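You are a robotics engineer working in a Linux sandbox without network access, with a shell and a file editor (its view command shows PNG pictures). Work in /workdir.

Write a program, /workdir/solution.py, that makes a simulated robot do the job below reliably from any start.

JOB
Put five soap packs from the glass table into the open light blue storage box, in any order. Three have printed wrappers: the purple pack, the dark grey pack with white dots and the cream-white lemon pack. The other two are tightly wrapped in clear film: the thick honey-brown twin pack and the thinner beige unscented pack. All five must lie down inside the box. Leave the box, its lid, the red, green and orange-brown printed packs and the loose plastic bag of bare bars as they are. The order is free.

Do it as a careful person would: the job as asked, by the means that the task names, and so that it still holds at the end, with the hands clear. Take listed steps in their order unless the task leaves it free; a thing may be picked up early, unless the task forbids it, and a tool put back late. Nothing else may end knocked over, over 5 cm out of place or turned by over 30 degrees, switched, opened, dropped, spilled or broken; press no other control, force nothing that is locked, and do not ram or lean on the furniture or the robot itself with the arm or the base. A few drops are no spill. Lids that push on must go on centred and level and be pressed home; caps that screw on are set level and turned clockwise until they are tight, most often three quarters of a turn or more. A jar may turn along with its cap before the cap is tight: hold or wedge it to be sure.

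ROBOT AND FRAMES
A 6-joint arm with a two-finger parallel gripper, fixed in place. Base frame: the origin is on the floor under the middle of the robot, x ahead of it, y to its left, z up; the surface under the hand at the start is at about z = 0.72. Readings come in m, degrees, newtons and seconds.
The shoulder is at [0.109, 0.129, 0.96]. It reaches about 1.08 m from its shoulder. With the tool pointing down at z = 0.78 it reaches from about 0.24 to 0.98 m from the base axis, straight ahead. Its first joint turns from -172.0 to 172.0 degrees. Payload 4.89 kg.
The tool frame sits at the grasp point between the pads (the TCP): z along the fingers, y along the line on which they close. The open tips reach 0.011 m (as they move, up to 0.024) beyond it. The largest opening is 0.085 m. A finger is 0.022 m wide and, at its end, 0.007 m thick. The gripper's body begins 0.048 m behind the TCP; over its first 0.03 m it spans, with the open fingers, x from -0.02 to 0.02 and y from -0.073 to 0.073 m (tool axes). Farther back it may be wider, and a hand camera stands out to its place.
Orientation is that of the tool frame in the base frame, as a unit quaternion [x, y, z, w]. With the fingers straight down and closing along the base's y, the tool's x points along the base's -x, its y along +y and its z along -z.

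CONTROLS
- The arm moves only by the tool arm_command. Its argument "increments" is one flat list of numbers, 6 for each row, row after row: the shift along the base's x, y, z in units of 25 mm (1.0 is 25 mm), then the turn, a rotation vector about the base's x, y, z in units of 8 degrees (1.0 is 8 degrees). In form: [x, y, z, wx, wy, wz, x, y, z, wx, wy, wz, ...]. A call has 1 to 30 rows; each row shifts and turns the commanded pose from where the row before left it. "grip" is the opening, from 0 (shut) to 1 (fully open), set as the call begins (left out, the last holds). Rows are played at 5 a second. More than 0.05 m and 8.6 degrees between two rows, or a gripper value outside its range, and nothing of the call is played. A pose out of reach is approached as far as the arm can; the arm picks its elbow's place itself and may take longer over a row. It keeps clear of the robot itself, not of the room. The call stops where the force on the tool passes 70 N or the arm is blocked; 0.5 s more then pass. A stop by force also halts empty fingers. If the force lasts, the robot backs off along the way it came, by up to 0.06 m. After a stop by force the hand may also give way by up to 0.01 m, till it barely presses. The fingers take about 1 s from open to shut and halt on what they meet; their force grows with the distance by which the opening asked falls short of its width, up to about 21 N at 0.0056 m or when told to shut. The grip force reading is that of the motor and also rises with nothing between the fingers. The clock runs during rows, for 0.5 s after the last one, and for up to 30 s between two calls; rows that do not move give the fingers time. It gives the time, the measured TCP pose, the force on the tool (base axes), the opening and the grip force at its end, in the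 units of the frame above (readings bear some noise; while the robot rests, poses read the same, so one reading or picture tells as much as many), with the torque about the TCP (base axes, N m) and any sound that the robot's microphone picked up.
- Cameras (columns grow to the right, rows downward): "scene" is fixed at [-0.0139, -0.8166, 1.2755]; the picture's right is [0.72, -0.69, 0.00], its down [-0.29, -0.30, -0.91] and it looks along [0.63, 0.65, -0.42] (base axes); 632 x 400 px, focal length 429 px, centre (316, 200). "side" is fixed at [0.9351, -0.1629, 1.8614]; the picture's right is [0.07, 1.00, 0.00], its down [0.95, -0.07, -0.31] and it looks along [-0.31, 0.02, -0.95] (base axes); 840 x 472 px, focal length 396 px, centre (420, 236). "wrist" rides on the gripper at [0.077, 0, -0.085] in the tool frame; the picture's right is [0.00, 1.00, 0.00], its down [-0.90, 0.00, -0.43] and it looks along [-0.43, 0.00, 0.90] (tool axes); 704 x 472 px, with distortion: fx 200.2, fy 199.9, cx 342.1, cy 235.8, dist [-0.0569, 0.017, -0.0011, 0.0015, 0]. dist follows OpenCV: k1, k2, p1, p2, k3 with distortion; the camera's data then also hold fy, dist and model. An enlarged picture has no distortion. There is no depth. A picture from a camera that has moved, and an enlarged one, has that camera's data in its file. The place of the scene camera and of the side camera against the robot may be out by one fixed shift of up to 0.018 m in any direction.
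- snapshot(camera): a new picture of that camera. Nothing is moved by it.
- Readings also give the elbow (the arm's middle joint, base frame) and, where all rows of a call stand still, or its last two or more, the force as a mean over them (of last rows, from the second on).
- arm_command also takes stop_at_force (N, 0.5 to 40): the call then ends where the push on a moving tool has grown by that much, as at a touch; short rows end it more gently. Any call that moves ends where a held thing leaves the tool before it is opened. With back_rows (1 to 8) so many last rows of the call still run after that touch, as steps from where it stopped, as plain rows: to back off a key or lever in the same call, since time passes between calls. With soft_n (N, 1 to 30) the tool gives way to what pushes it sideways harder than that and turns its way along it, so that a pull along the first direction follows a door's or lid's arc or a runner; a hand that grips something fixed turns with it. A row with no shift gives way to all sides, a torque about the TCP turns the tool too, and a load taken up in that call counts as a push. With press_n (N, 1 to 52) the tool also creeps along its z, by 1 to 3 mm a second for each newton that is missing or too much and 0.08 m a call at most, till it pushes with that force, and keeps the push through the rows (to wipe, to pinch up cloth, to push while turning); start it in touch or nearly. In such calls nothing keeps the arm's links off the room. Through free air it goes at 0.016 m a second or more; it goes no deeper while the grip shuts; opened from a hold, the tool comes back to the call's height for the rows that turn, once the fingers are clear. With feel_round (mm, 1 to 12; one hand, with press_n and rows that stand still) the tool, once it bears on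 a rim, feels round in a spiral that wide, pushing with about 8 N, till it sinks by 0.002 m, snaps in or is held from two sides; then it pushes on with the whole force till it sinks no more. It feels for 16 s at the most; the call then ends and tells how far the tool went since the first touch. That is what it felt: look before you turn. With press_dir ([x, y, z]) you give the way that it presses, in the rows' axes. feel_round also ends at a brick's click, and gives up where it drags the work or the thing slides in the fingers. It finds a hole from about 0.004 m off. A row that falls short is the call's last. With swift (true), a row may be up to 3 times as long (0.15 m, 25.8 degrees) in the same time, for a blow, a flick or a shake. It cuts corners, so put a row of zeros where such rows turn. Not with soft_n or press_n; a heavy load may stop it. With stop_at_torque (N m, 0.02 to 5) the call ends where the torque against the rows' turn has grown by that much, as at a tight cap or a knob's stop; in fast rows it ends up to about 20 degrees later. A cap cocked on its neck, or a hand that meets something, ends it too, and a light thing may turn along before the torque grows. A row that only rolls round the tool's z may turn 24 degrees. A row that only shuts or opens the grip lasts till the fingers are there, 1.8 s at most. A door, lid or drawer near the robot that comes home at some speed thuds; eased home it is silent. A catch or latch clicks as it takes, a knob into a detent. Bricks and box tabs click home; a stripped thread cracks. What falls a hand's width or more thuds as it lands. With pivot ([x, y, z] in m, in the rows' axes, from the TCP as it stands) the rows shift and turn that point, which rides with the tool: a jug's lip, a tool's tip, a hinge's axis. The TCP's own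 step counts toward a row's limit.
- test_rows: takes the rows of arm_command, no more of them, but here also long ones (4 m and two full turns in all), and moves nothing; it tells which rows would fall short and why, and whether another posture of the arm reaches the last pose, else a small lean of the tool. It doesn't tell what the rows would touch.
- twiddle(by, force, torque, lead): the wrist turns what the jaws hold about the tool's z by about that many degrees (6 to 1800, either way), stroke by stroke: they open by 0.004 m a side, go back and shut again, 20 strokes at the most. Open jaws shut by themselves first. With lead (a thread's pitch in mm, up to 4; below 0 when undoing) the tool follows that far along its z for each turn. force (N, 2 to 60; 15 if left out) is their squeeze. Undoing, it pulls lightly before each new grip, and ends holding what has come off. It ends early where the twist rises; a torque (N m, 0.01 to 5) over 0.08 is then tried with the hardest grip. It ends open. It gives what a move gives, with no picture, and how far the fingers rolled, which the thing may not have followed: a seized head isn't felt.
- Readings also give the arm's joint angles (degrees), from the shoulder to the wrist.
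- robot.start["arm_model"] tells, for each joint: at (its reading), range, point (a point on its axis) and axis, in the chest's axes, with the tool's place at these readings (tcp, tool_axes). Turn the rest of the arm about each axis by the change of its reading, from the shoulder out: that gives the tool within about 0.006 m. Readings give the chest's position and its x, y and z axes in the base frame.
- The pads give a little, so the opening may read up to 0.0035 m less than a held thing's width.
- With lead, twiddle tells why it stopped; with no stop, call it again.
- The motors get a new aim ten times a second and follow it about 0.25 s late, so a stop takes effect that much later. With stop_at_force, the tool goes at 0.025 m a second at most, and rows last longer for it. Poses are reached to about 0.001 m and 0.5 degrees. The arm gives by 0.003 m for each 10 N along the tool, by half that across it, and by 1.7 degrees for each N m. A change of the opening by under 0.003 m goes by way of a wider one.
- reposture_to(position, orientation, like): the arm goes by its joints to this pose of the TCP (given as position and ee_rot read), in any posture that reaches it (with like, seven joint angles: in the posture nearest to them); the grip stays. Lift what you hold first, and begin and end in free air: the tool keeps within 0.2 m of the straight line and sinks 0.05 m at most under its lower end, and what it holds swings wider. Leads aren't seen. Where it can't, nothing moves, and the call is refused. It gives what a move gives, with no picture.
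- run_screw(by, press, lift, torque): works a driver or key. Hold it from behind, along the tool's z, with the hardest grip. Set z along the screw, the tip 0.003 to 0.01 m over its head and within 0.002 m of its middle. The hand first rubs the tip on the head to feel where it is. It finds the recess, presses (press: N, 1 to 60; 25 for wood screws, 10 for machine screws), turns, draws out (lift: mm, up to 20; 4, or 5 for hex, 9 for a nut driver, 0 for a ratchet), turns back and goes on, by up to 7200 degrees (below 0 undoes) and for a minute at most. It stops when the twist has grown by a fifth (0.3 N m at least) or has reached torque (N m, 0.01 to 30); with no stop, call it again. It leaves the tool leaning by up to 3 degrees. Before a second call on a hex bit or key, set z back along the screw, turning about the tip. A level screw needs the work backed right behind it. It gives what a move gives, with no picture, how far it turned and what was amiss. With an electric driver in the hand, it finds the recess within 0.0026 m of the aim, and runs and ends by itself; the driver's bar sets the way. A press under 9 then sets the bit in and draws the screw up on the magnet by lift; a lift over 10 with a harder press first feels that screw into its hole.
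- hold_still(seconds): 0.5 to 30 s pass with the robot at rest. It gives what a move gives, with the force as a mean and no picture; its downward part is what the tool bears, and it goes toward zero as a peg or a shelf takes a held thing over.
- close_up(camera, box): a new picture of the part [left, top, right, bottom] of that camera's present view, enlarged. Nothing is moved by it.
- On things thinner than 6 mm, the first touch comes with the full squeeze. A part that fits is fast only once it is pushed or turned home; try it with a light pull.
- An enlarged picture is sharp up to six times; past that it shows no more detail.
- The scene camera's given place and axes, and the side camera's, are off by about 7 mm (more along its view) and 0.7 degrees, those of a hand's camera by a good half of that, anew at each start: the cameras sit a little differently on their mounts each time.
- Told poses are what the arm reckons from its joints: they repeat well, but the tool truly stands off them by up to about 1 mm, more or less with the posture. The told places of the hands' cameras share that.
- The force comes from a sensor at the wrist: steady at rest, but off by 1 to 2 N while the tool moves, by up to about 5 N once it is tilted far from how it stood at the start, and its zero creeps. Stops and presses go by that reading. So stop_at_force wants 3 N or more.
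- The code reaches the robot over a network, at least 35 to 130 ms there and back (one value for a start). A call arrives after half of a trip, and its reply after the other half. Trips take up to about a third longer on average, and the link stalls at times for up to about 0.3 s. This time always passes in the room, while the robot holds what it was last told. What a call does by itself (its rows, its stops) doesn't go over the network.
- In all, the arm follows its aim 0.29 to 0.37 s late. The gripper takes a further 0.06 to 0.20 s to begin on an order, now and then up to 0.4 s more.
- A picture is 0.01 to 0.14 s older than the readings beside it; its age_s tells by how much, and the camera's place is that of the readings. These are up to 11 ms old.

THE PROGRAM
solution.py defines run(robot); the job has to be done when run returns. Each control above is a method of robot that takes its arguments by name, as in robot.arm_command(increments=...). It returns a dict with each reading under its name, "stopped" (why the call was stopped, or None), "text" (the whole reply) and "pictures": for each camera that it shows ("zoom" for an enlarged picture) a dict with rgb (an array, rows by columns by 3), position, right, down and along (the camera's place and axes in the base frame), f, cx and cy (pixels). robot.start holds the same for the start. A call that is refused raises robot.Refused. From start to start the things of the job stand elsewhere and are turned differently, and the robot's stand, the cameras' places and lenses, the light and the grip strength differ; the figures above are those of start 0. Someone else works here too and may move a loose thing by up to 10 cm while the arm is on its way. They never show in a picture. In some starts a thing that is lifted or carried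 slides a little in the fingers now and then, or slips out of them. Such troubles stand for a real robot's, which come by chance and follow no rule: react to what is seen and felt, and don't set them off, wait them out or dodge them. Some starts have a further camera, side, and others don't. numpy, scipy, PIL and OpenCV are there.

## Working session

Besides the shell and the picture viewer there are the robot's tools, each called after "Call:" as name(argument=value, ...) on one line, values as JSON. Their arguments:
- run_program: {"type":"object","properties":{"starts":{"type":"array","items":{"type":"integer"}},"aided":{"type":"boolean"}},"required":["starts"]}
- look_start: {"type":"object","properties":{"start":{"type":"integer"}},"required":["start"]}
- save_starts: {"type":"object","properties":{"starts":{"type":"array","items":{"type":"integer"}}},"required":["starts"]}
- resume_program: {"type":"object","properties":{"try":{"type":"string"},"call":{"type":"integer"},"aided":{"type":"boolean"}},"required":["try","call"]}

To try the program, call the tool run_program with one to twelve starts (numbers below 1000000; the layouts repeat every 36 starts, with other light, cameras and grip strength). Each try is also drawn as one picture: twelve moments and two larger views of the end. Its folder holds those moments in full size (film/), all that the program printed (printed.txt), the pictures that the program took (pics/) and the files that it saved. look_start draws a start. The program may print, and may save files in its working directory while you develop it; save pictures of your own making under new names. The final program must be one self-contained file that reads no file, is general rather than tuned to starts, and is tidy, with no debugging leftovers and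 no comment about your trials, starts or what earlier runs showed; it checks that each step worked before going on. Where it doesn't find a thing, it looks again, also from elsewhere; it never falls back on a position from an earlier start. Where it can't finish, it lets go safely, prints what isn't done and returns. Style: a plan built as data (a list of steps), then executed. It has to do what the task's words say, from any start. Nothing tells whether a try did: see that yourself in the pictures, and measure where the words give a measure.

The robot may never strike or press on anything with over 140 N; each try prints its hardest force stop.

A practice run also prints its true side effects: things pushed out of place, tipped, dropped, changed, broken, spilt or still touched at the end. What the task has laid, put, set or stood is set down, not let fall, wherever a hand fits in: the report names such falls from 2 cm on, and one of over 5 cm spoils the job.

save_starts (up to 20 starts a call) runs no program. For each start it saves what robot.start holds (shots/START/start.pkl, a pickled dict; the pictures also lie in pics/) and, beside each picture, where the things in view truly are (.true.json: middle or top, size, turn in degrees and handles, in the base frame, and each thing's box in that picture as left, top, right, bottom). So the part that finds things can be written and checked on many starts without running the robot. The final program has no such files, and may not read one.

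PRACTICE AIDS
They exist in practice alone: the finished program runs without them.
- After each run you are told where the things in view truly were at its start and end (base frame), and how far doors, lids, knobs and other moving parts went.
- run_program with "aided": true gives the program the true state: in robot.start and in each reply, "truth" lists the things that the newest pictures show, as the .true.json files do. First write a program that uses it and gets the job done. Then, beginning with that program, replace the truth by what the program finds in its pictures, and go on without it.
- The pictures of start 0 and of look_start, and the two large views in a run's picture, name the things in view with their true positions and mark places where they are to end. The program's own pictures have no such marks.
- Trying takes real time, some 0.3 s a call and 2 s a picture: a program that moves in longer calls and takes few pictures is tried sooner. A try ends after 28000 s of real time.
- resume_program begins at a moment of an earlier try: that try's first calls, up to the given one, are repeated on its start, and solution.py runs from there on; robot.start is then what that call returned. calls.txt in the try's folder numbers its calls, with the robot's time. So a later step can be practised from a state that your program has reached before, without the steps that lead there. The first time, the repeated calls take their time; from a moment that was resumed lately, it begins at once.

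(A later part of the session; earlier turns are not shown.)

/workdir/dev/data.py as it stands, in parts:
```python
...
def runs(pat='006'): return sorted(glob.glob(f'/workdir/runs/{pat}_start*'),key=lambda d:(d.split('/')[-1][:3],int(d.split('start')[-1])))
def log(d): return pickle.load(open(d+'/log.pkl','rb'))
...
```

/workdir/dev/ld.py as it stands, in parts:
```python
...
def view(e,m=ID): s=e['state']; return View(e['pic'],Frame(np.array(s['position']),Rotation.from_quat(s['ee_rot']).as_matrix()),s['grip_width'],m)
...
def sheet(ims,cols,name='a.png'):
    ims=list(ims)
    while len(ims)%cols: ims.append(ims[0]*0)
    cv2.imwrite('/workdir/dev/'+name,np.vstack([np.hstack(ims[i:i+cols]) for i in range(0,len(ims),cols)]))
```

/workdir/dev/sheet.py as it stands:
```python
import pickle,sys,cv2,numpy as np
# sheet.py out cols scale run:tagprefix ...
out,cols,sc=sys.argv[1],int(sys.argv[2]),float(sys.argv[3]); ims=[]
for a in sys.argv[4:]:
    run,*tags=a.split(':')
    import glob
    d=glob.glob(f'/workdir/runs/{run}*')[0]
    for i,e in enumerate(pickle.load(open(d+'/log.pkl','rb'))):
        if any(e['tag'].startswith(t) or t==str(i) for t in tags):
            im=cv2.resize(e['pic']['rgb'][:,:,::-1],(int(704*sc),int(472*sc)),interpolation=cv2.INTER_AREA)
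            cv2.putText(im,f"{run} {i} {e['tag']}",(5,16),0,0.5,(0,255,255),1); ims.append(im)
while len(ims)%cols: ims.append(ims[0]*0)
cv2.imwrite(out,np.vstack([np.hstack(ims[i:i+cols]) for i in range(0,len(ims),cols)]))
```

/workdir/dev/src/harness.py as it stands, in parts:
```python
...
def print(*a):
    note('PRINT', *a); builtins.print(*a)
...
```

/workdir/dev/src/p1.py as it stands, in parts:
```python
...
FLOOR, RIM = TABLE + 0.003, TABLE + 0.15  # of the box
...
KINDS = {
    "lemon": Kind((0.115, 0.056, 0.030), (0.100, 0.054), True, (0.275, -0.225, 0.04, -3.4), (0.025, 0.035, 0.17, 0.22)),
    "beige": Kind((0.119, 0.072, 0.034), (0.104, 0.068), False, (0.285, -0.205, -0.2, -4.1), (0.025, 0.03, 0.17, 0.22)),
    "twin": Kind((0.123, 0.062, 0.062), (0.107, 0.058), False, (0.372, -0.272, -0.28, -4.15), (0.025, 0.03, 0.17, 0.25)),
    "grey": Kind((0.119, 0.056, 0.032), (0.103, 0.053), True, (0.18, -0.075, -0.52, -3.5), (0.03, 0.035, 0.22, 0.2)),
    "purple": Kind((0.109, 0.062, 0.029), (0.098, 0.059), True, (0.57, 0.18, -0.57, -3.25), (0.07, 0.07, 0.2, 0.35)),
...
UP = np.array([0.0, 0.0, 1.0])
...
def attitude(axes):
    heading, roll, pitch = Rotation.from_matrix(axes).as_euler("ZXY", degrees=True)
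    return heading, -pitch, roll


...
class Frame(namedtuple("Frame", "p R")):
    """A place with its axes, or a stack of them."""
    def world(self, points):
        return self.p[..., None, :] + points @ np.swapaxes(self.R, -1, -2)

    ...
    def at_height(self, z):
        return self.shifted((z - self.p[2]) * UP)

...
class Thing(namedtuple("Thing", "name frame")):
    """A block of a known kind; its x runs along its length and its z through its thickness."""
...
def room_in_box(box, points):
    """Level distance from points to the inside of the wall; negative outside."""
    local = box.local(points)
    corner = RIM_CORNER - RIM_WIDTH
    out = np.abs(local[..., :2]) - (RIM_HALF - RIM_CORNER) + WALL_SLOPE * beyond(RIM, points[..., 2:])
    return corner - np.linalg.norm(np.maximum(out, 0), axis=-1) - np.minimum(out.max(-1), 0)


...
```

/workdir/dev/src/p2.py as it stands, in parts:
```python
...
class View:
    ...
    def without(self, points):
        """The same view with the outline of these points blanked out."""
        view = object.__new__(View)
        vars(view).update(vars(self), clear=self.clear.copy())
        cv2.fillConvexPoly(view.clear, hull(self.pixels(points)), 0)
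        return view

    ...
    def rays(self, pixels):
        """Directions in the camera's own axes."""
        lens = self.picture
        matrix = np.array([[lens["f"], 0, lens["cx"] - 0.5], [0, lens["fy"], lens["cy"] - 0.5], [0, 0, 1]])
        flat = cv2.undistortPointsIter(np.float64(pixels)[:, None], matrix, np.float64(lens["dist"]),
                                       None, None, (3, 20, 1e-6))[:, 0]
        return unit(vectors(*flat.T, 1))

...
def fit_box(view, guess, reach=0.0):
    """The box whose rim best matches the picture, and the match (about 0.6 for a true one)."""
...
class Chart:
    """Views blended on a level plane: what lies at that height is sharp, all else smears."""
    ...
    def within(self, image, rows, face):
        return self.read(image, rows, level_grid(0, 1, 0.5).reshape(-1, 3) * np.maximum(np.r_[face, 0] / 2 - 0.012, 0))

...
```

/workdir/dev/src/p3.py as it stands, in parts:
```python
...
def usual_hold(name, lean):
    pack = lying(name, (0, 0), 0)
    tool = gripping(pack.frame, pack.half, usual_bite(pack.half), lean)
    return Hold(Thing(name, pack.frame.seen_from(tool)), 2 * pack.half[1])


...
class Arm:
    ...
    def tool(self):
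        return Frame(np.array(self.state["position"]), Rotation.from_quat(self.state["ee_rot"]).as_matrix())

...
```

View /workdir/dev/a.png

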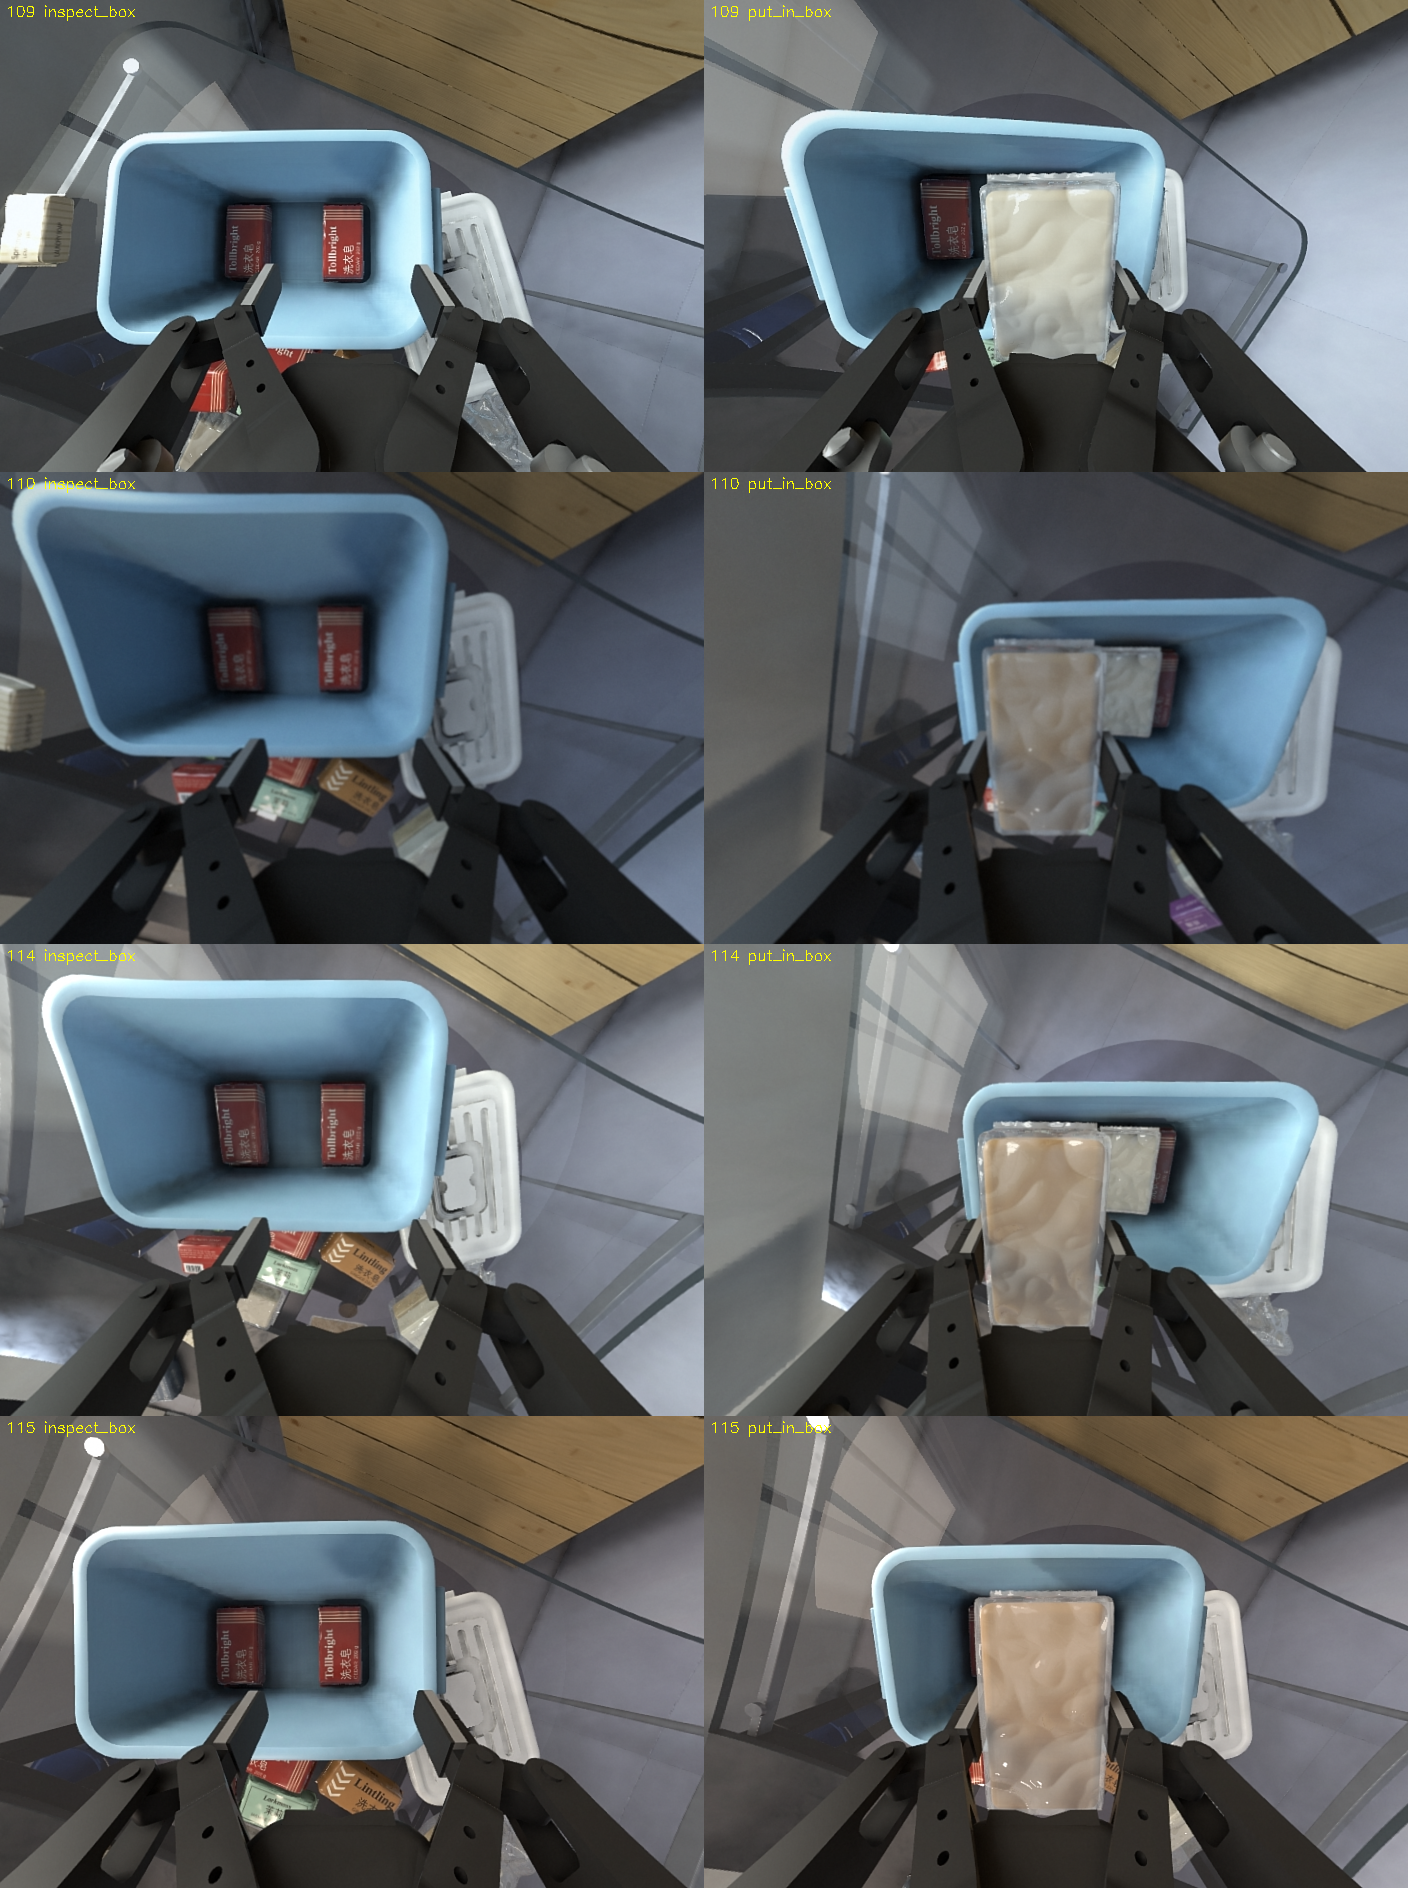

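```bash
cd /workdir/dev; cat > q3.py <<'E'
from ld import *
np.set_printoptions(precision=2,linewidth=200)
rows=[]
for d in runs('007')+runs('008'):
    L=log(d); m=Frame(*L[-1]['mount']); white=L[-1]['white']
    ins=[e for e in L if e['tag']=='inspect_box']; box=Frame(*L[-1]['box'])
    V=[view(e,m) for e in ins]
    ch=Chart(V,box.p+(FLOOR+.035)*UP,.15)
    s=''
    for y in (-.0705,.0705):
        p=box.world(np.array([[0,y,0]]))[0]; row=np.r_[p[:2],attitude(box.R)[0]]
        off=np.median(ch.within(ch.look,row[None],KINDS['red'].face)[0],0)-white-KINDS['red'].look
        rows.append(('red',off)); s+=str(off)
    print(d[-3:],s)
    # packs in box: pair of examine views followed by known update
    seen=set()
    for i in range(len(L)-2):
        if L[i]['tag']==L[i+1]['tag']=='examine' and L[i-1]['tag']=='put_in_box':
            before={n:Frame(*f) for n,f in L[i]['known']}; after={n:Frame(*f) for n,f in L[i+2]['known']}
            n=L[i]['known'][-1][0]
            if n in after and room_in_box(box,after[n].p)>0 and room_in_box(box,before[n].p)>0:
                t=Thing(n,after[n]); ch=Chart([view(e,m) for e in L[i:i+2]],t.frame.at_height(t.top).p,.1)
                row=np.r_[t.frame.p[:2],attitude(t.frame.R)[0]]
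                off=np.median(ch.within(ch.look,row[None],KINDS[n].face)[0],0)-white-KINDS[n].look
                rows.append((n,off))
for n in ('lemon','beige','twin','grey','purple','red'):
    a=np.array([o for k,o in rows if k==n]); print(n,len(a),a.mean(0),a.std(0),a.min(0),a.max(0))
E
python3 q3.py
cat > q4.py <<'E'
from ld import *
np.set_printoptions(precision=2,linewidth=200)
ims=[]
for d in runs('008')[:8]:
    L=log(d); m=Frame(*L[-1]['mount']); box=Frame(*L[-1]['box']); s=[]
    for e in [e for e in L if e['tag']=='put_in_box'][:9]:
        v=view(e,m); w=v.opening; n=e['known'][-1][0]
        h=usual_hold(n,10); v2=v.without(v.tool.world(h.pack.corners*(1.2,1.2,1)))
        s.append('%s %.2f/%.2f'%(n[:2],fit_box(v,box)[1],fit_box(v2,box)[1]))
    ims.append(cv2.resize(np.uint8(v2.rgb[:,:,::-1]*(0.4+.6*v2.clear[...,None])),None,fx=.5,fy=.5))
    print(d[-3:],*s, '| empty', ['%.2f'%fit_box(view(e,m),box)[1] for e in L if e['tag']=='inspect_box'])
sheet(ims,4)
E
python3 q4.py
```

```text
rt0 [-0.11  0.05  0.12  0.64][-0.23  0.05 -0.32  0.53]
t37 [-0.16  0.07 -0.09  0.51][-0.3   0.06 -0.41  0.32]
109 [-0.    0.05 -0.09  0.35][-0.14  0.08 -0.68  0.41]
110 [-0.15  0.07 -0.19  0.67][-0.24  0.07 -0.55  0.58]
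111 [-0.07  0.05 -0.1   0.51][-0.15  0.08 -0.61  0.45]
112 [-0.09  0.05  0.05  0.44][-0.25  0.08 -0.37  0.28]
113 [-0.17  0.06 -0.18  0.57][-0.29  0.07 -0.42  0.34]
114 [-0.19  0.06 -0.21  0.54][-0.29  0.08 -0.5   0.31]
115 [-0.06  0.05 -0.18  0.58][-0.21  0.08 -0.63  0.37]
116 [-0.22  0.06 -0.26  0.44][-0.3   0.06 -0.34  0.21]
117 [-0.17  0.06 -0.2   0.47][-0.26  0.07 -0.37  0.15]
118 [-0.19  0.09 -0.3   0.41][-0.3   0.09 -0.48  0.22]
119 [-0.15  0.04 -0.13  0.54][-0.24  0.04 -0.48  0.4 ]
120 [-0.17  0.07 -0.08  0.52][-0.25  0.08 -0.45  0.34]
lemon 14 [-0.09  0.06 -0.37  0.21] [0.01 0.01 0.12 0.06] [-0.11  0.04 -0.55  0.07] [-0.06  0.08 -0.16  0.3 ]
beige 14 [-0.06  0.05  0.    0.41] [0.01 0.01 0.08 0.15] [-0.07  0.03 -0.16  0.02] [-0.05  0.08  0.15  0.59]
twin 5 [-0.07  0.06  0.06  0.77] [0.01 0.01 0.08 0.2 ] [-0.08  0.04 -0.03  0.59] [-0.05  0.07  0.19  1.17]
grey 13 [-0.05  0.04  0.08  0.16] [0.01 0.01 0.1  0.1 ] [-0.07  0.02 -0.12 -0.04] [-0.04  0.06  0.27  0.29]
purple 6 [-0.03  0.03 -0.07  0.19] [0.05 0.06 0.27 0.09] [-0.12 -0.05 -0.65  0.03] [0.02 0.09 0.13 0.3 ]
red 28 [-0.19  0.06 -0.3   0.43] [0.08 0.01 0.2  0.13] [-0.3   0.04 -0.68  0.15] [-0.    0.09  0.12  0.67]
109 le 0.70/0.75 le 0.70/0.73 le 0.67/0.76 le 0.62/0.75 le 0.67/0.77 be 0.72/0.74 tw 0.61/0.65 tw 0.59/0.68 tw 0.67/0.58 | empty ['0.78', '0.78']
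110 le 0.71/0.71 le 0.70/0.72 le 0.66/0.73 le 0.66/0.74 le 0.59/0.52 le 0.65/0.63 be 0.65/0.72 tw 0.63/0.36 tw 0.61/0.35 | empty ['0.74', '0.73']
111 le 0.62/0.69 le 0.60/0.65 le 0.59/0.66 le 0.56/0.66 le 0.60/0.61 be 0.56/0.66 tw 0.57/0.66 tw 0.57/0.54 tw 0.60/0.52 | empty ['0.64', '0.70']
112 le 0.63/0.75 be 0.60/0.67 tw 0.56/0.66 gr 0.66/0.72 pu 0.60/0.70 | empty ['0.71', '0.72']
113 le 0.66/0.71 be 0.67/0.71 tw 0.59/0.66 gr 0.72/0.72 pu 0.72/0.72 | empty ['0.73', '0.69']
114 le 0.63/0.67 le 0.63/0.68 le 0.62/0.69 le 0.60/0.70 le 0.64/0.69 be 0.59/0.66 tw 0.55/0.41 tw 0.55/0.43 tw 0.55/0.40 | empty ['0.67', '0.72']
115 le 0.69/0.77 be 0.64/0.74 tw 0.66/0.50 tw 0.66/0.51 tw 0.66/0.49 tw 0.66/0.48 tw 0.66/0.50 tw 0.66/0.48 tw 0.66/0.42 | empty ['0.78', '0.74']
116 le 0.60/0.58 be 0.51/0.53 tw 0.52/0.32 tw 0.52/0.32 tw 0.52/0.32 tw 0.51/0.33 tw 0.52/0.32 tw 0.52/0.32 tw 0.52/0.32 | empty ['0.70', '0.72']
```

View /workdir/dev/a.png

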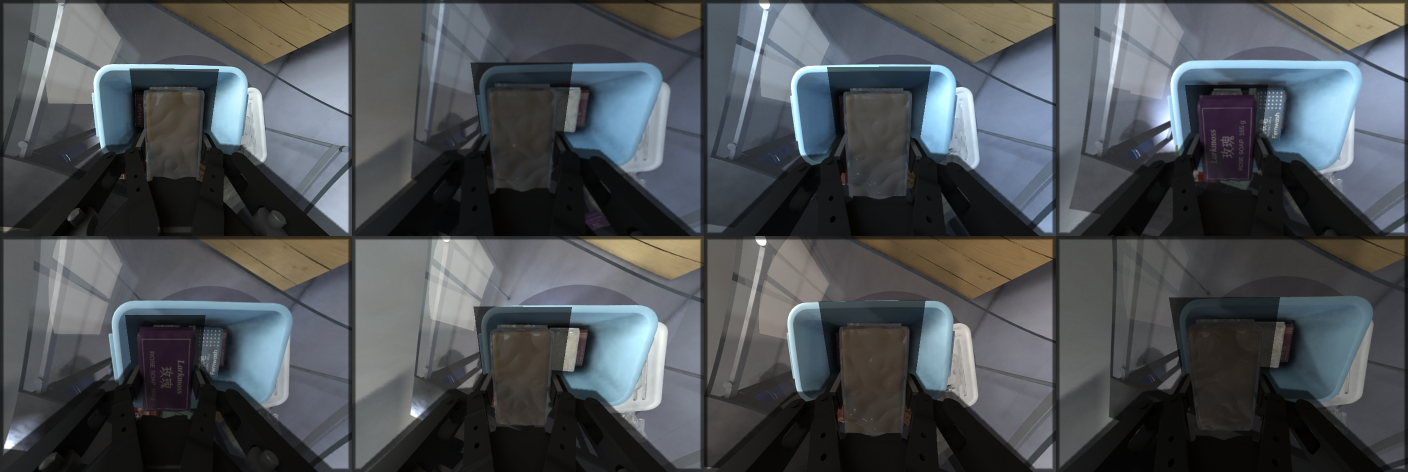

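```bash
cd /workdir; f(){ sed 's/the force on the tool changed by as much.*/FORCE/; s/; the commanded pose.*//; s/np.float64//g' | cut -c1-150; }; echo 110; grep -n -B4 -A2 'twin pack: it slipped' runs/008_start110/trace.txt | f; echo 111; grep -B22 -A8 -m1 'purple pack: the fingers did not' runs/008_start111/trace.txt | f;  echo 119; grep -B12 -A8 'PRINT Step stow failed: the arm' runs/008_start119/trace.txt | f; echo 109; grep -B12 -A3 'the fingers met' runs/008_start109/trace.txt | f
```

```text
110
320-   [246] t=478.7 rows 3 [0.4528, -0.4926, 0.8038] F [1.0, -1.4, 1.7] w 0.0850 j6 116.5000 
321-   [247] t=481.2 rows 9 [0.4526, -0.4922, 0.7701] F [0.6, -0.7, 1.4] w 0.0850 j6 116.6000 
322-   [248] t=483.3 rows 1 [0.4526, -0.4921, 0.7702] F [-0.4, -0.1, 4.1] w 0.0620 j6 116.5000 
323-   [249] t=486.1 rows 6 [0.4522, -0.4926, 0.8662] F [1.2, -1.2, 0.8] w 0.0000 j6 116.5000 stopped in row 6: the held thing left the tool
324:PRINT twin pack: it slipped out of the fingers
325-   [250] t=488.0 rows 6 [0.452, -0.4922, 0.9295] F [0.3, -0.6, 0.9] w 0.0000 j6 116.5000 
326-   [251] t=489.5 rows 4 [0.3833, -0.5583, 0.9314] F [0.9, -0.7, 1.0] w 0.0850 j6 108.1000 
--
362-   [279] t=538.2 rows 3 [0.5218, -0.2592, 0.8046] F [1.1, -1.9, 1.6] w 0.0850 j6 120.0000 
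363-   [280] t=540.7 rows 9 [0.5237, -0.2591, 0.7697] F [0.5, -1.4, 1.9] w 0.0850 j6 119.8000 
364-   [281] t=542.8 rows 1 [0.5236, -0.259, 0.7699] F [0.7, -0.5, 1.2] w 0.0620 j6 119.8000 
365-   [282] t=545.0 rows 6 [0.5231, -0.259, 0.866] F [0.4, -1.7, 1.6] w 0.0000 j6 119.8000 stopped in row 6: the held thing left the tool
366:PRINT twin pack: it slipped out of the fingers
367-   [283] t=547.0 rows 6 [0.5226, -0.2587, 0.9297] F [0.4, -1.2, 0.6] w 0.0000 j6 119.8000 
368-   [284] t=548.5 rows 4 [0.4748, -0.341, 0.9307] F [1.3, -0.5, 0.2] w 0.0850 j6 109.1000 
--
378-   [291] t=556.0 rows 3 [0.5197, -0.2597, 0.8043] F [1.1, -1.4, 1.8] w 0.0850 j6 117.5000 
379-   [292] t=558.5 rows 9 [0.5196, -0.2594, 0.7695] F [0.1, -1.5, 1.5] w 0.0850 j6 118.0000 
380-   [293] t=560.7 rows 1 [0.5195, -0.2594, 0.7696] F [-1.2, -0.8, 1.8] w 0.0620 j6 117.9000 
381-   [294] t=563.0 rows 6 [0.5192, -0.2591, 0.8667] F [1.2, -1.4, 0.9] w 0.0000 j6 118.0000 stopped in row 6: the held thing left the tool
382:PRINT twin pack: it slipped out of the fingers
383-   [295] t=564.9 rows 6 [0.5193, -0.2593, 0.9302] F [0.6, -1.6, 0.9] w 0.0000 j6 118.0000 
384-   [296] t=566.4 rows 4 [0.4732, -0.3416, 0.9304] F [0.5, -1.6, 1.0] w 0.0850 j6 107.6000 
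--
420-   [324] t=614.8 rows 3 [0.5224, -0.2583, 0.805] F [0.2, -1.2, 1.5] w 0.0850 j6 119.6000 
421-   [325] t=617.4 rows 9 [0.5223, -0.2583, 0.7696] F [0.9, -0.8, 1.2] w 0.0850 j6 120.1000 
422-   [326] t=619.5 rows 1 [0.5223, -0.2584, 0.7698] F [-0.5, -1.0, 1.0] w 0.0620 j6 120.0000 
423-   [327] t=621.9 rows 6 [0.5226, -0.2586, 0.8661] F [1.2, -0.3, 1.0] w 0.0000 j6 120.1000 stopped in row 6: the held thing left the tool
424:PRINT twin pack: it slipped out of the fingers
425-   [328] t=623.9 rows 6 [0.5222, -0.2586, 0.9299] F [0.6, -1.0, 1.0] w 0.0000 j6 120.1000 
426-   [329] t=625.4 rows 4 [0.4751, -0.3406, 0.9306] F [0.9, -0.8, 1.0] w 0.0850 j6 109.7000 
--
436-   [336] t=633.3 rows 3 [0.5296, -0.2756, 0.8039] F [0.4, -1.3, 0.8] w 0.0850 j6 147.1000 
437-   [337] t=635.9 rows 9 [0.5297, -0.2758, 0.77] F [0.3, -1.6, 1.4] w 0.0850 j6 147.3000 
438-   [338] t=638.0 rows 1 [0.5297, -0.2758, 0.77] F [-0.1, -0.5, 1.7] w 0.0620 j6 147.2000 
439-   [339] t=640.7 rows 6 [0.5292, -0.2758, 0.8668] F [-0.1, -1.5, 1.1] w 0.0000 j6 147.2000 stopped in row 6: the held thing left the tool
440:PRINT twin pack: it slipped out of the fingers
441-   [340] t=642.6 rows 6 [0.5293, -0.2756, 0.9298] F [0.9, -1.1, 0.5] w 0.0000 j6 147.2000 
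442-   [341] t=644.1 rows 4 [0.4497, -0.328, 0.931] F [-0.1, -1.5, 1.0] w 0.0846 j6 135.2000 
--
452-   [348] t=651.8 rows 3 [0.5219, -0.2954, 0.8043] F [-0.2, -0.5, 1.3] w 0.0846 j6 147.9000 
453-   [349] t=654.3 rows 9 [0.5221, -0.2957, 0.7691] F [0.9, -0.7, 1.6] w 0.0846 j6 147.9000 
454-   [350] t=656.4 rows 1 [0.5221, -0.2956, 0.7693] F [1.7, -1.4, 1.3] w 0.0620 j6 148.3000 
455-   [351] t=658.9 rows 6 [0.5222, -0.2957, 0.8661] F [0.2, -0.9, 0.7] w 0.0000 j6 148.2000 stopped in row 6: the held thing left the tool
456:PRINT twin pack: it slipped out of the fingers
457-   [352] t=660.8 rows 6 [0.5222, -0.2958, 0.9301] F [0.5, -1.4, 0.8] w 0.0000 j6 148.2000 
458-   [353] t=662.3 rows 4 [0.4404, -0.3434, 0.9308] F [0.2, -1.3, 0.5] w 0.0850 j6 136.6000 
--
520-   [402] t=750.0 rows 3 [0.5227, -0.2578, 0.8045] F [0.8, -1.7, 1.3] w 0.0850 j6 119.7000 
521-   [403] t=752.5 rows 9 [0.5226, -0.2579, 0.7695] F [1.1, -1.0, 1.6] w 0.0850 j6 119.7000 
522-   [404] t=754.7 rows 1 [0.5225, -0.2578, 0.7689] F [1.6, -0.6, 1.6] w 0.0620 j6 119.6000 
523-   [405] t=757.3 rows 6 [0.5226, -0.2576, 0.8667] F [0.5, -1.7, 0.7] w 0.0000 j6 119.7000 stopped in row 6: the held thing left the tool
524:PRINT twin pack: it slipped out of the fingers
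525-   [406] t=759.2 rows 6 [0.5223, -0.2571, 0.9304] F [0.6, -1.9, 1.3] w 0.0000 j6 119.7000 
526-   [407] t=760.7 rows 4 [0.4748, -0.3399, 0.9309] F [0.6, -1.2, 1.5] w 0.0850 j6 109.2000 
111
   [535] t=1082.9 rows 24 [1.0112, -0.1646, 0.9294] F [-1.4, 3.4, 0.3] w 0.0853 j6 -145.4000 
   [536] t=1084.2 rows 3 [1.0121, -0.1638, 0.9021] F [-0.9, 2.4, 1.0] w 0.0853 j6 -145.3000 
   [537] picture 111 pick
low purple 0.6261 [ 0.005   0.0062 -0.    ]
PRINT purple pack: it is no longer where it was measured
   [538] t=1085.5 rows 3 [1.0121, -0.1638, 0.9304] F [-1.5, 3.0, 0.0] w 0.0853 j6 -145.3000 
   [539] t=1092.4 rows 30 [0.8253, -0.1836, 0.9261] F [-0.5, -1.5, 1.3] w 0.0853 j6 8.7000 
   [540] t=1097.9 rows 24 [0.9828, -0.266, 0.9235] F [-1.9, 0.4, 1.6] w 0.0853 j6 128.6000 
   [541] picture 112 examine
   [542] t=1099.6 rows 5 [0.9239, -0.1389, 0.9242] F [-1.7, 0.3, 2.0] w 0.0853 j6 134.8000 
   [543] picture 113 examine
recognise purple [(10.8), (6.5)] 0.7777 0.8043 8.9114 [ 0.0002 -0.0004  0.0014]
grasp 16 [-67.0342  19.2992   5.3798] 0.0840 [0.0015 0.     0.0127]
   [544] t=1107.3 rows 30 [0.8643, -0.1479, 0.9326] F [-0.3, -0.4, -0.2] w 0.0853 j6 -27.1000 
   [545] t=1112.2 rows 21 [0.9971, -0.1854, 0.9388] F [-1.6, 1.3, 0.5] w 0.0853 j6 -130.1000 
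   [546] t=1113.2 rows 2 [0.997, -0.1853, 0.9387] F [-1.4, 1.1, 0.7] w 0.0853 j6 -130.1000 
   [547] picture 114 pick
low purple 0.9152 [-0.     -0.0046  0.    ]
   [548] t=1114.6 rows 3 [0.9977, -0.188, 0.9183] F [-1.1, 1.2, 0.8] w 0.0853 j6 -130.2000 
   [549] t=1117.1 rows 9 [0.9975, -0.1876, 0.8842] F [-1.5, 1.0, 0.5] w 0.0853 j6 -130.2000 
   [550] t=1119.2 rows 1 [0.9976, -0.1876, 0.8842] F [-1.6, 1.2, 0.2] w 0.0000 j6 -130.2000 
   [551] t=1121.7 rows 3 [0.9976, -0.1876, 0.8842] F [-1.7, 1.1, 0.5] w 0.0840 j6 -130.2000 
PRINT purple pack: the fingers did not close on it
   [552] t=1123.1 rows 4 [0.9979, -0.1877, 0.9296] F [-0.8, 1.6, 0.1] w 0.0840 j6 -130.2000 
   [553] t=1129.8 rows 30 [0.8426, -0.2015, 0.9252] F [-0.1, -1.5, 1.1] w 0.0840 j6 27.6000 
   [554] t=1134.7 rows 21 [0.9907, -0.2722, 0.9201] F [-1.9, 0.8, 2.0] w 0.0840 j6 128.5000 
   [555] picture 115 examine
   [556] t=1136.5 rows 5 [0.9312, -0.1445, 0.9202] F [-2.0, 0.5, 1.5] w 0.0840 j6 134.7000 
   [557] picture 116 examine
recognise purple [(12.7)] 0.7093 0.7563 12.9458 [ 0.0008 -0.001  -0.0073]
grasp 16 [-63.7875  21.7306   4.1236] 0.0840 [-0.0035 -0.      0.0118]
119
recognise purple [(13.3)] 1.2113 1.2131 2.2681 [-0.0001  0.0004  0.0007]
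grasp 8 [105.692   8.      0.   ] 0.0840 [ 0.0008 -0.      0.0124]
   [489] t=930.0 rows 4 [0.4105, -0.5603, 0.9301] F [-0.7, -0.5, 0.7] w 0.0852 j6 4.6000 
   [490] t=932.1 rows 7 [0.4093, -0.5599, 0.8016] F [0.1, -0.2, 1.1] w 0.0852 j6 4.5000 
   [491] picture 110 pick
low purple 1.2227 [-0.0009  0.0017 -0.    ]
   [492] t=933.5 rows 3 [0.4102, -0.5592, 0.782] F [-0.2, -0.4, 1.0] w 0.0852 j6 4.1000 
   [493] t=936.0 rows 9 [0.4092, -0.5595, 0.7468] F [-0.3, 0.0, 1.0] w 0.0852 j6 4.5000 
   [494] t=938.2 rows 1 [0.4092, -0.5595, 0.7469] F [-0.3, -0.3, 0.9] w 0.0621 j6 4.5000 
   [495] t=940.2 rows 5 [0.4086, -0.5596, 0.8386] F [-0.5, -0.5, 0.8] w 0.0516 j6 4.5000 
PRINT purple pack: it slipped out of the fingers
   [496] t=941.0 rows 7 [0.4086, -0.5595, 0.8382] F [-0.5, -0.6, 0.6] w 0.0000 j6 4.5000 stopped in row 2: the held thing left the tool
PRINT Step stow failed: the arm was stopped: stopped in row 2: the held thing left the tool
   [497] t=945.4 rows 18 [0.9336, -0.2987, 0.9315] F [-0.2, -0.7, 0.5] w 0.0852 j6 125.8000 
   [498] picture 111 examine
   [499] t=947.1 rows 5 [0.8748, -0.1726, 0.931] F [0.0, -0.2, 0.6] w 0.0852 j6 131.8000 
   [500] picture 112 examine
recognise grey [(12.3), (2.1)] 1.0861 1.1427 3.7955 [ 0.0007  0.0011 -0.0057]
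   [501] t=950.1 rows 10 [0.6465, -0.1239, 1.0801] F [0.0, -0.1, 0.3] w 0.0852 j6 116.1000 
PRINT Not done, not lying in the box: twin, purple.
END mint [ 0.7241 -0.2518  0.7345] 0.0000
109
   [49] picture 13 examine
   [50] t=119.0 rows 5 [0.6807, 0.0461, 0.931] F [-0.6, -0.2, -0.3] w 0.0851 j6 117.1000 
   [51] picture 14 examine
recognise lemon [(13.8)] 1.2150 1.2165 0.4919 [ 0.0002  0.0001 -0.001 ]
grasp 8 [51.1694  8.      0.    ] 0.0780 [ 0.0008 -0.      0.0126]
   [52] t=121.5 rows 5 [0.777, 0.0543, 0.9298] F [-0.6, -0.7, 0.5] w 0.0785 j6 120.0000 
   [53] t=123.7 rows 7 [0.7772, 0.0551, 0.8025] F [-1.1, 0.1, 0.2] w 0.0785 j6 120.7000 
   [54] picture 15 pick
low lemon 0.7097 [-0.0034  0.0084 -0.    ]
   [55] t=125.3 rows 3 [0.7754, 0.0585, 0.7821] F [-0.8, -0.2, 0.1] w 0.0785 j6 120.6000 
   [56] t=127.3 rows 9 [0.7757, 0.0583, 0.7657] F [-0.5, -0.6, 0.8] w 0.0785 j6 120.5000 stopped in row 7: FORCE
   [57] t=128.8 rows 10 [0.7756, 0.0582, 0.7654] F [-0.1, -1.2, 1.2] w 0.0785 j6 120.9000 stopped in row 4: FORCE
PRINT lemon pack: the fingers met something on the way down
   [58] t=132.0 rows 12 [0.7752, 0.0589, 0.9293] F [-1.3, -0.8, 0.3] w 0.0785 j6 121.0000 
   [59] t=133.6 rows 4 [0.7909, -0.0404, 0.9314] F [-1.7, 0.0, -0.1] w 0.0851 j6 111.8000 
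   [60] picture 16 examine
```

```bash
cd /workdir; f(){ sed 's/the force on the tool changed by as much.*/FORCE/; s/; the commanded pose.*//; s/np.float64//g' | cut -c1-130; }; grep -n 'left the tool\|^lower\|PRINT' runs/008_start110/trace.txt | f | sed -n '28,90p'; sed -n 556,585p runs/008_start110/trace.txt | f
```

```text
243:lower 0.0387 stopped in row 3: FORCE
244:PRINT lemon pack: it met something on its way into the box
250:lower 0.0054 stopped in row 10: FORCE
274:lower 0.0033 stopped in row 11: FORCE
302:lower 0.0036 stopped in row 12: FORCE
323:   [249] t=486.1 rows 6 [0.4522, -0.4926, 0.8662] F [1.2, -1.2, 0.8] w 0.0000 j6 116.5000 stopped in row 6: the held thing lef
324:PRINT twin pack: it slipped out of the fingers
342:PRINT twin pack: the box is not where it was
348:lower 0.0137 stopped in row 7: FORCE
365:   [282] t=545.0 rows 6 [0.5231, -0.259, 0.866] F [0.4, -1.7, 1.6] w 0.0000 j6 119.8000 stopped in row 6: the held thing left 
366:PRINT twin pack: it slipped out of the fingers
381:   [294] t=563.0 rows 6 [0.5192, -0.2591, 0.8667] F [1.2, -1.4, 0.9] w 0.0000 j6 118.0000 stopped in row 6: the held thing lef
382:PRINT twin pack: it slipped out of the fingers
400:PRINT twin pack: the box is not where it was
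406:lower 0.0006 stopped in row 12: FORCE
423:   [327] t=621.9 rows 6 [0.5226, -0.2586, 0.8661] F [1.2, -0.3, 1.0] w 0.0000 j6 120.1000 stopped in row 6: the held thing lef
424:PRINT twin pack: it slipped out of the fingers
439:   [339] t=640.7 rows 6 [0.5292, -0.2758, 0.8668] F [-0.1, -1.5, 1.1] w 0.0000 j6 147.2000 stopped in row 6: the held thing le
440:PRINT twin pack: it slipped out of the fingers
455:   [351] t=658.9 rows 6 [0.5222, -0.2957, 0.8661] F [0.2, -0.9, 0.7] w 0.0000 j6 148.2000 stopped in row 6: the held thing lef
456:PRINT twin pack: it slipped out of the fingers
474:PRINT twin pack: the box is not where it was
480:lower 0.0120 stopped in row 8: FORCE
500:PRINT twin pack: the box is not where it was
506:lower 0.0061 stopped in row 10: FORCE
523:   [405] t=757.3 rows 6 [0.5226, -0.2576, 0.8667] F [0.5, -1.7, 0.7] w 0.0000 j6 119.7000 stopped in row 6: the held thing lef
524:PRINT twin pack: it slipped out of the fingers
542:PRINT twin pack: the box is not where it was
548:lower 0.0080 stopped in row 9: FORCE
568:PRINT twin pack: the box is not where it was
574:lower 0.0047 stopped in row 10: FORCE
594:PRINT twin pack: the box is not where it was
596:   [463] t=866.0 rows 18 [0.5217, -0.258, 0.8666] F [1.4, -1.1, 1.0] w 0.0000 j6 119.9000 stopped in row 18: the held thing le
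603:PRINT Step stow failed: the twin pack could not be laid in the box.
624:lower 0.0011 stopped in row 12: FORCE
652:lower 0.0075 stopped in row 10: FORCE
662:PRINT Not done, not lying in the box: twin.
recognise twin [(12.3)] 1.2762 1.2843 0.5212 [ 0.0004 -0.0001 -0.003 ]
grasp 12 [11.9029 12.      0.    ] 0.0840 [-0.0002 -0.      0.0188]
   [432] t=804.8 rows 5 [0.522, -0.2588, 0.9294] F [1.4, -1.6, 1.1] w 0.0850 j6 119.7000 
   [433] t=806.7 rows 6 [0.5214, -0.2592, 0.8251] F [0.8, -0.9, 1.1] w 0.0850 j6 119.6000 
   [434] picture 97 pick
low twin 1.3851 [ 0.0021  0.001  -0.    ]
   [435] t=808.2 rows 3 [0.5217, -0.2581, 0.8044] F [1.4, -2.1, 2.4] w 0.0850 j6 120.0000 
   [436] t=810.7 rows 9 [0.5231, -0.2585, 0.7691] F [0.8, -1.6, 1.4] w 0.0850 j6 119.8000 
   [437] t=813.0 rows 1 [0.5232, -0.2585, 0.7693] F [0.1, -1.8, 1.4] w 0.0620 j6 119.7000 
   [438] t=815.0 rows 6 [0.5232, -0.2578, 0.8663] F [0.9, -1.6, -2.6] w 0.0620 j6 119.8000 
   [439] t=819.3 rows 18 [0.9279, -0.1796, 0.9539] F [0.8, -0.8, -2.8] w 0.0620 j6 132.2000 
   [440] picture 98 put_in_box
PRINT twin pack: the box is not where it was
   [441] t=821.0 rows 2 [0.9285, -0.1806, 0.9537] F [1.1, -1.2, -2.4] w 0.0620 j6 132.2000 
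   [442] t=825.3 rows 18 [0.5224, -0.2577, 0.8664] F [0.5, -1.1, -3.4] w 0.0620 j6 120.2000 
   [443] t=826.4 rows 2 [0.5224, -0.2578, 0.866] F [0.5, -1.0, -2.7] w 0.0620 j6 119.5000 
   [444] t=830.1 rows 15 [0.5227, -0.258, 0.7943] F [0.9, -0.7, -2.5] w 0.0620 j6 120.0000 
   [445] t=832.8 rows 24 [0.5224, -0.2584, 0.7742] F [0.0, -0.8, -2.3] w 0.0620 j6 120.1000 stopped in row 10: FORCE
lower 0.0047 stopped in row 10: FORCE
   [446] t=834.5 rows 3 [0.5224, -0.2584, 0.7742] F [0.5, -1.1, 1.0] w 0.0823 j6 120.1000 
   [447] t=836.9 rows 8 [0.5122, -0.2601, 0.8228] F [0.5, -0.9, 0.7] w 0.0823 j6 119.0000 
   [448] t=839.2 rows 8 [0.5123, -0.26, 0.9307] F [0.8, -0.8, 1.2] w 0.0823 j6 119.0000 
   [449] t=840.7 rows 4 [0.4737, -0.34, 0.9304] F [1.1, -0.5, 0.8] w 0.0850 j6 109.6000 
   [450] picture 99 examine
   [451] t=842.6 rows 5 [0.4457, -0.2026, 0.931] F [0.9, -1.4, 0.9] w 0.0850 j6 116.7000 
   [452] picture 100 examine
recognise twin [(12.5)] 1.2803 1.2886 0.5033 [ 0.0006 -0.     -0.0033]
grasp 12 [11.8301 12.      0.    ] 0.0840 [-0.0002  0.      0.0188]
   [453] t=844.9 rows 5 [0.5208, -0.2588, 0.9295] F [0.6, -1.5, 1.6] w 0.0850 j6 119.8000 
   [454] t=846.8 rows 6 [0.5217, -0.2594, 0.8252] F [1.5, -1.7, 1.0] w 0.0850 j6 119.8000 
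```

```bash
cd /workdir; f(){ sed 's/the force on the tool changed by as much.*/FORCE/; s/; the commanded pose.*//; s/np.float64//g' | cut -c1-130; }; grep -B34 -m1 'purple pack: it is no longer' runs/008_start111/trace.txt | grep -v '^   \[' | f; python3 dev/sheet.py dev/a.png 2 1 008_start111:107:108:111:112
```

```text
recognise purple [(12.4), (11.9)] 1.2236 1.2285 3.4901 [-0.0002  0.0001  0.0012]
grasp 16 [86.8174 16.      0.    ] 0.0840 [0.0015 0.     0.0126]
low purple 1.2272 [-0.0004  0.0017 -0.    ]
place -0.1354 [-0.0084 -0.021   0.8507] [24.976  16.4635 -0.2558] 0.8240
lower 0.0001 stopped in row 14: FORCE
recognise purple [(9.6), (9.5)] 0.7711 0.8755 33.4773 [-0.0057  0.0044  0.0016]
grasp 16 [-55.5292  38.1941 -13.5711] 0.0840 [0.0008 0.     0.0125]
low purple 0.6261 [ 0.005   0.0062 -0.    ]
PRINT purple pack: it is no longer where it was measured
```

View /workdir/dev/a.png

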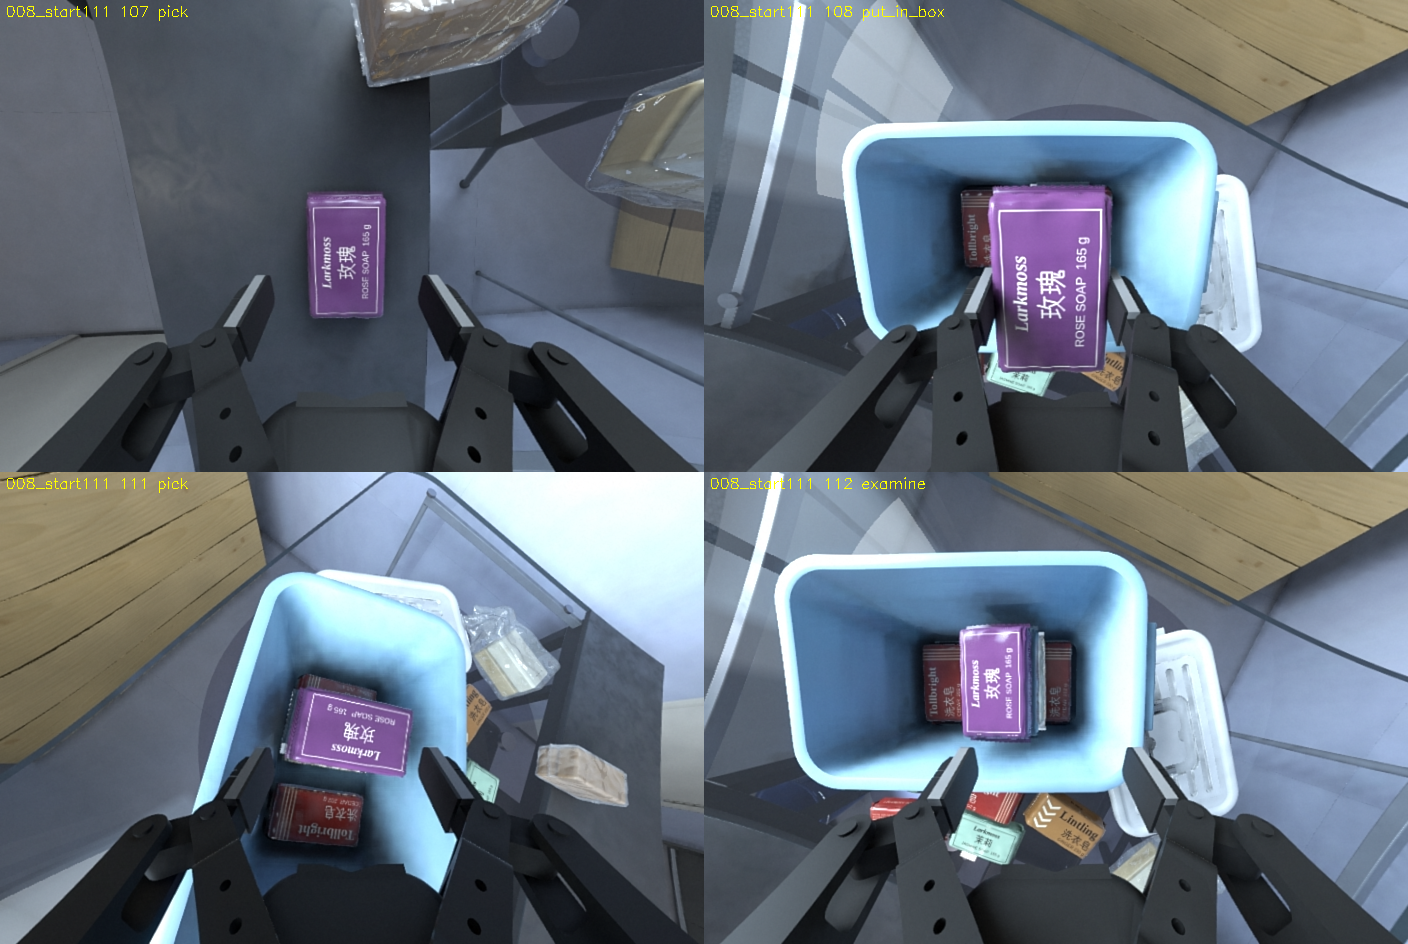

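```bash
cd /workdir; python3 - <<'E'
import re,glob
for d in sorted(glob.glob('runs/008_*')):
    out=[];name=None;ev=''
    for l in open(d+'/trace.txt'):
        if l.startswith('low '): name=l.split()[1][:2]; out.append(' '+name+':')
        elif l.startswith('lower'): out.append('%d,'%round(1000*float(l.split()[1])))
        elif 'left the tool' in l and 'PRINT' not in l: m=re.search(r'rows (\d+).*stopped in row (\d+)',l); out.append('SLIP(%s/%s)'%(m[2],m[1]))
    s=''.join(out); s=re.sub(r'(\d\d,){3}(?=-?\d)','B',s)
    print(d[-3:],s)
E
```

```text
109  le:B1, le: le:B1, le:B2, le:B1, le:-1, be:-6, tw:B0, tw:B1, tw:-3, gr:B0, gr:0, gr:0, gr:0, gr:0, gr:1, gr:0, gr:0, gr:1, gr:0, gr:0, gr:0, gr:0, gr:0, pu:0, pu:1, pu:0, pu:0, pu:0, pu:2, pu:1, pu:1, pu:1, pu:0, pu:1, pu:0, pu:1, pu:0,
110  le: le:B8, le:B1, le:B1, le:SLIP(6/6) le:SLIP(9/16) le:B7, le:B5, le:3, be:4, tw:SLIP(6/6) tw:14, tw:SLIP(6/6) tw:SLIP(6/6) tw:1, tw:SLIP(6/6) tw:SLIP(6/6) tw:SLIP(6/6) tw:12, tw:6, tw:SLIP(6/6) tw:8, tw:5, tw:SLIP(18/18) gr:1, pu:8,
111  le:B0, le:B1, le:B2, le:B1, le:-1, be:-6, tw:B1, tw:B2, tw:0, tw:0, tw:1, tw:0, tw:0, tw:0, tw:0, tw:0, tw:1, tw:1, tw:1, tw:1, gr:-1, pu:0, pu: pu: pu: pu: pu: pu: pu: pu: pu: pu: pu: pu: pu:
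112  le:-1, be:-6, tw:-4, gr: gr:1, pu:-5,
113  le: le:SLIP(12/30) le:4, be:-6, tw:10, gr:13, pu:-5,
114  le:B16, le: le:B-3, le:B4, le:B10, le:1, be:7, tw:5, tw:10, tw:5, tw:11, tw:-1, tw:1, tw:8, tw:1, tw:SLIP(6/6) tw:10, tw:1, tw:10, tw:0, tw:4, gr:13, pu:8,
115  le: le:21,20,20, be:-5, tw:0, tw:0, tw:0, tw:0, tw:0, tw:0, tw:0, tw:0, tw:0, tw:0, tw:0, tw:0, tw:0, tw:0, gr:-1, pu:-1,
116  le:1, be:0, tw:1, tw:1, tw:1, tw:0, tw:0, tw:0, tw:0, tw:1, tw:0, tw:0, tw:0, tw:1, tw:1, tw:1, gr:1, pu:7,
117  le:B14, le:B6, le:B8, le:SLIP(6/6) le:B7, le:2, be:0, tw:6, tw:1, tw:1, tw:4, tw:6, tw:0, tw:20, tw:0, tw:0, tw:0, tw:SLIP(6/6) tw:1, tw:1, tw:5, gr:8, pu:SLIP(9/29) pu:SLIP(13/28) pu:2,
118  le:SLIP(15/30) le:B8, le: le:SLIP(8/15) le:B10, le:B6, le:B13, le:1, be:6, tw:SLIP(6/6) tw:0, tw:0, tw:0, tw:0, tw:0, tw:5, tw:0, tw:1, tw:1, tw:8, tw:4, tw:0, tw:1, gr:SLIP(5/5) gr:7, pu:8,
119  le:B17, le:B1, le:B16, le:B2, le:SLIP(14/25) le:3, be:SLIP(6/6) be:12, tw:0, tw:SLIP(6/6) tw:SLIP(21/21) tw:0, tw:SLIP(6/6) tw:0, tw:SLIP(21/21) tw:0, tw:0, tw:17, tw:4, tw:6, tw:0, tw:SLIP(6/6) gr:1, pu:SLIP(2/7)
120  le:B18, le:B8, le:SLIP(7/7) le:SLIP(7/7) le:SLIP(7/7) le:B0, le:B0, le:SLIP(7/7) le:0, be:SLIP(13/24) be:11, tw:1, tw:0, tw:2, tw:9, tw:0, tw:7, tw:0, tw:0, tw:7, tw:4, tw:15, tw:SLIP(18/18) tw:0, tw:0, gr:1, pu:11,
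```

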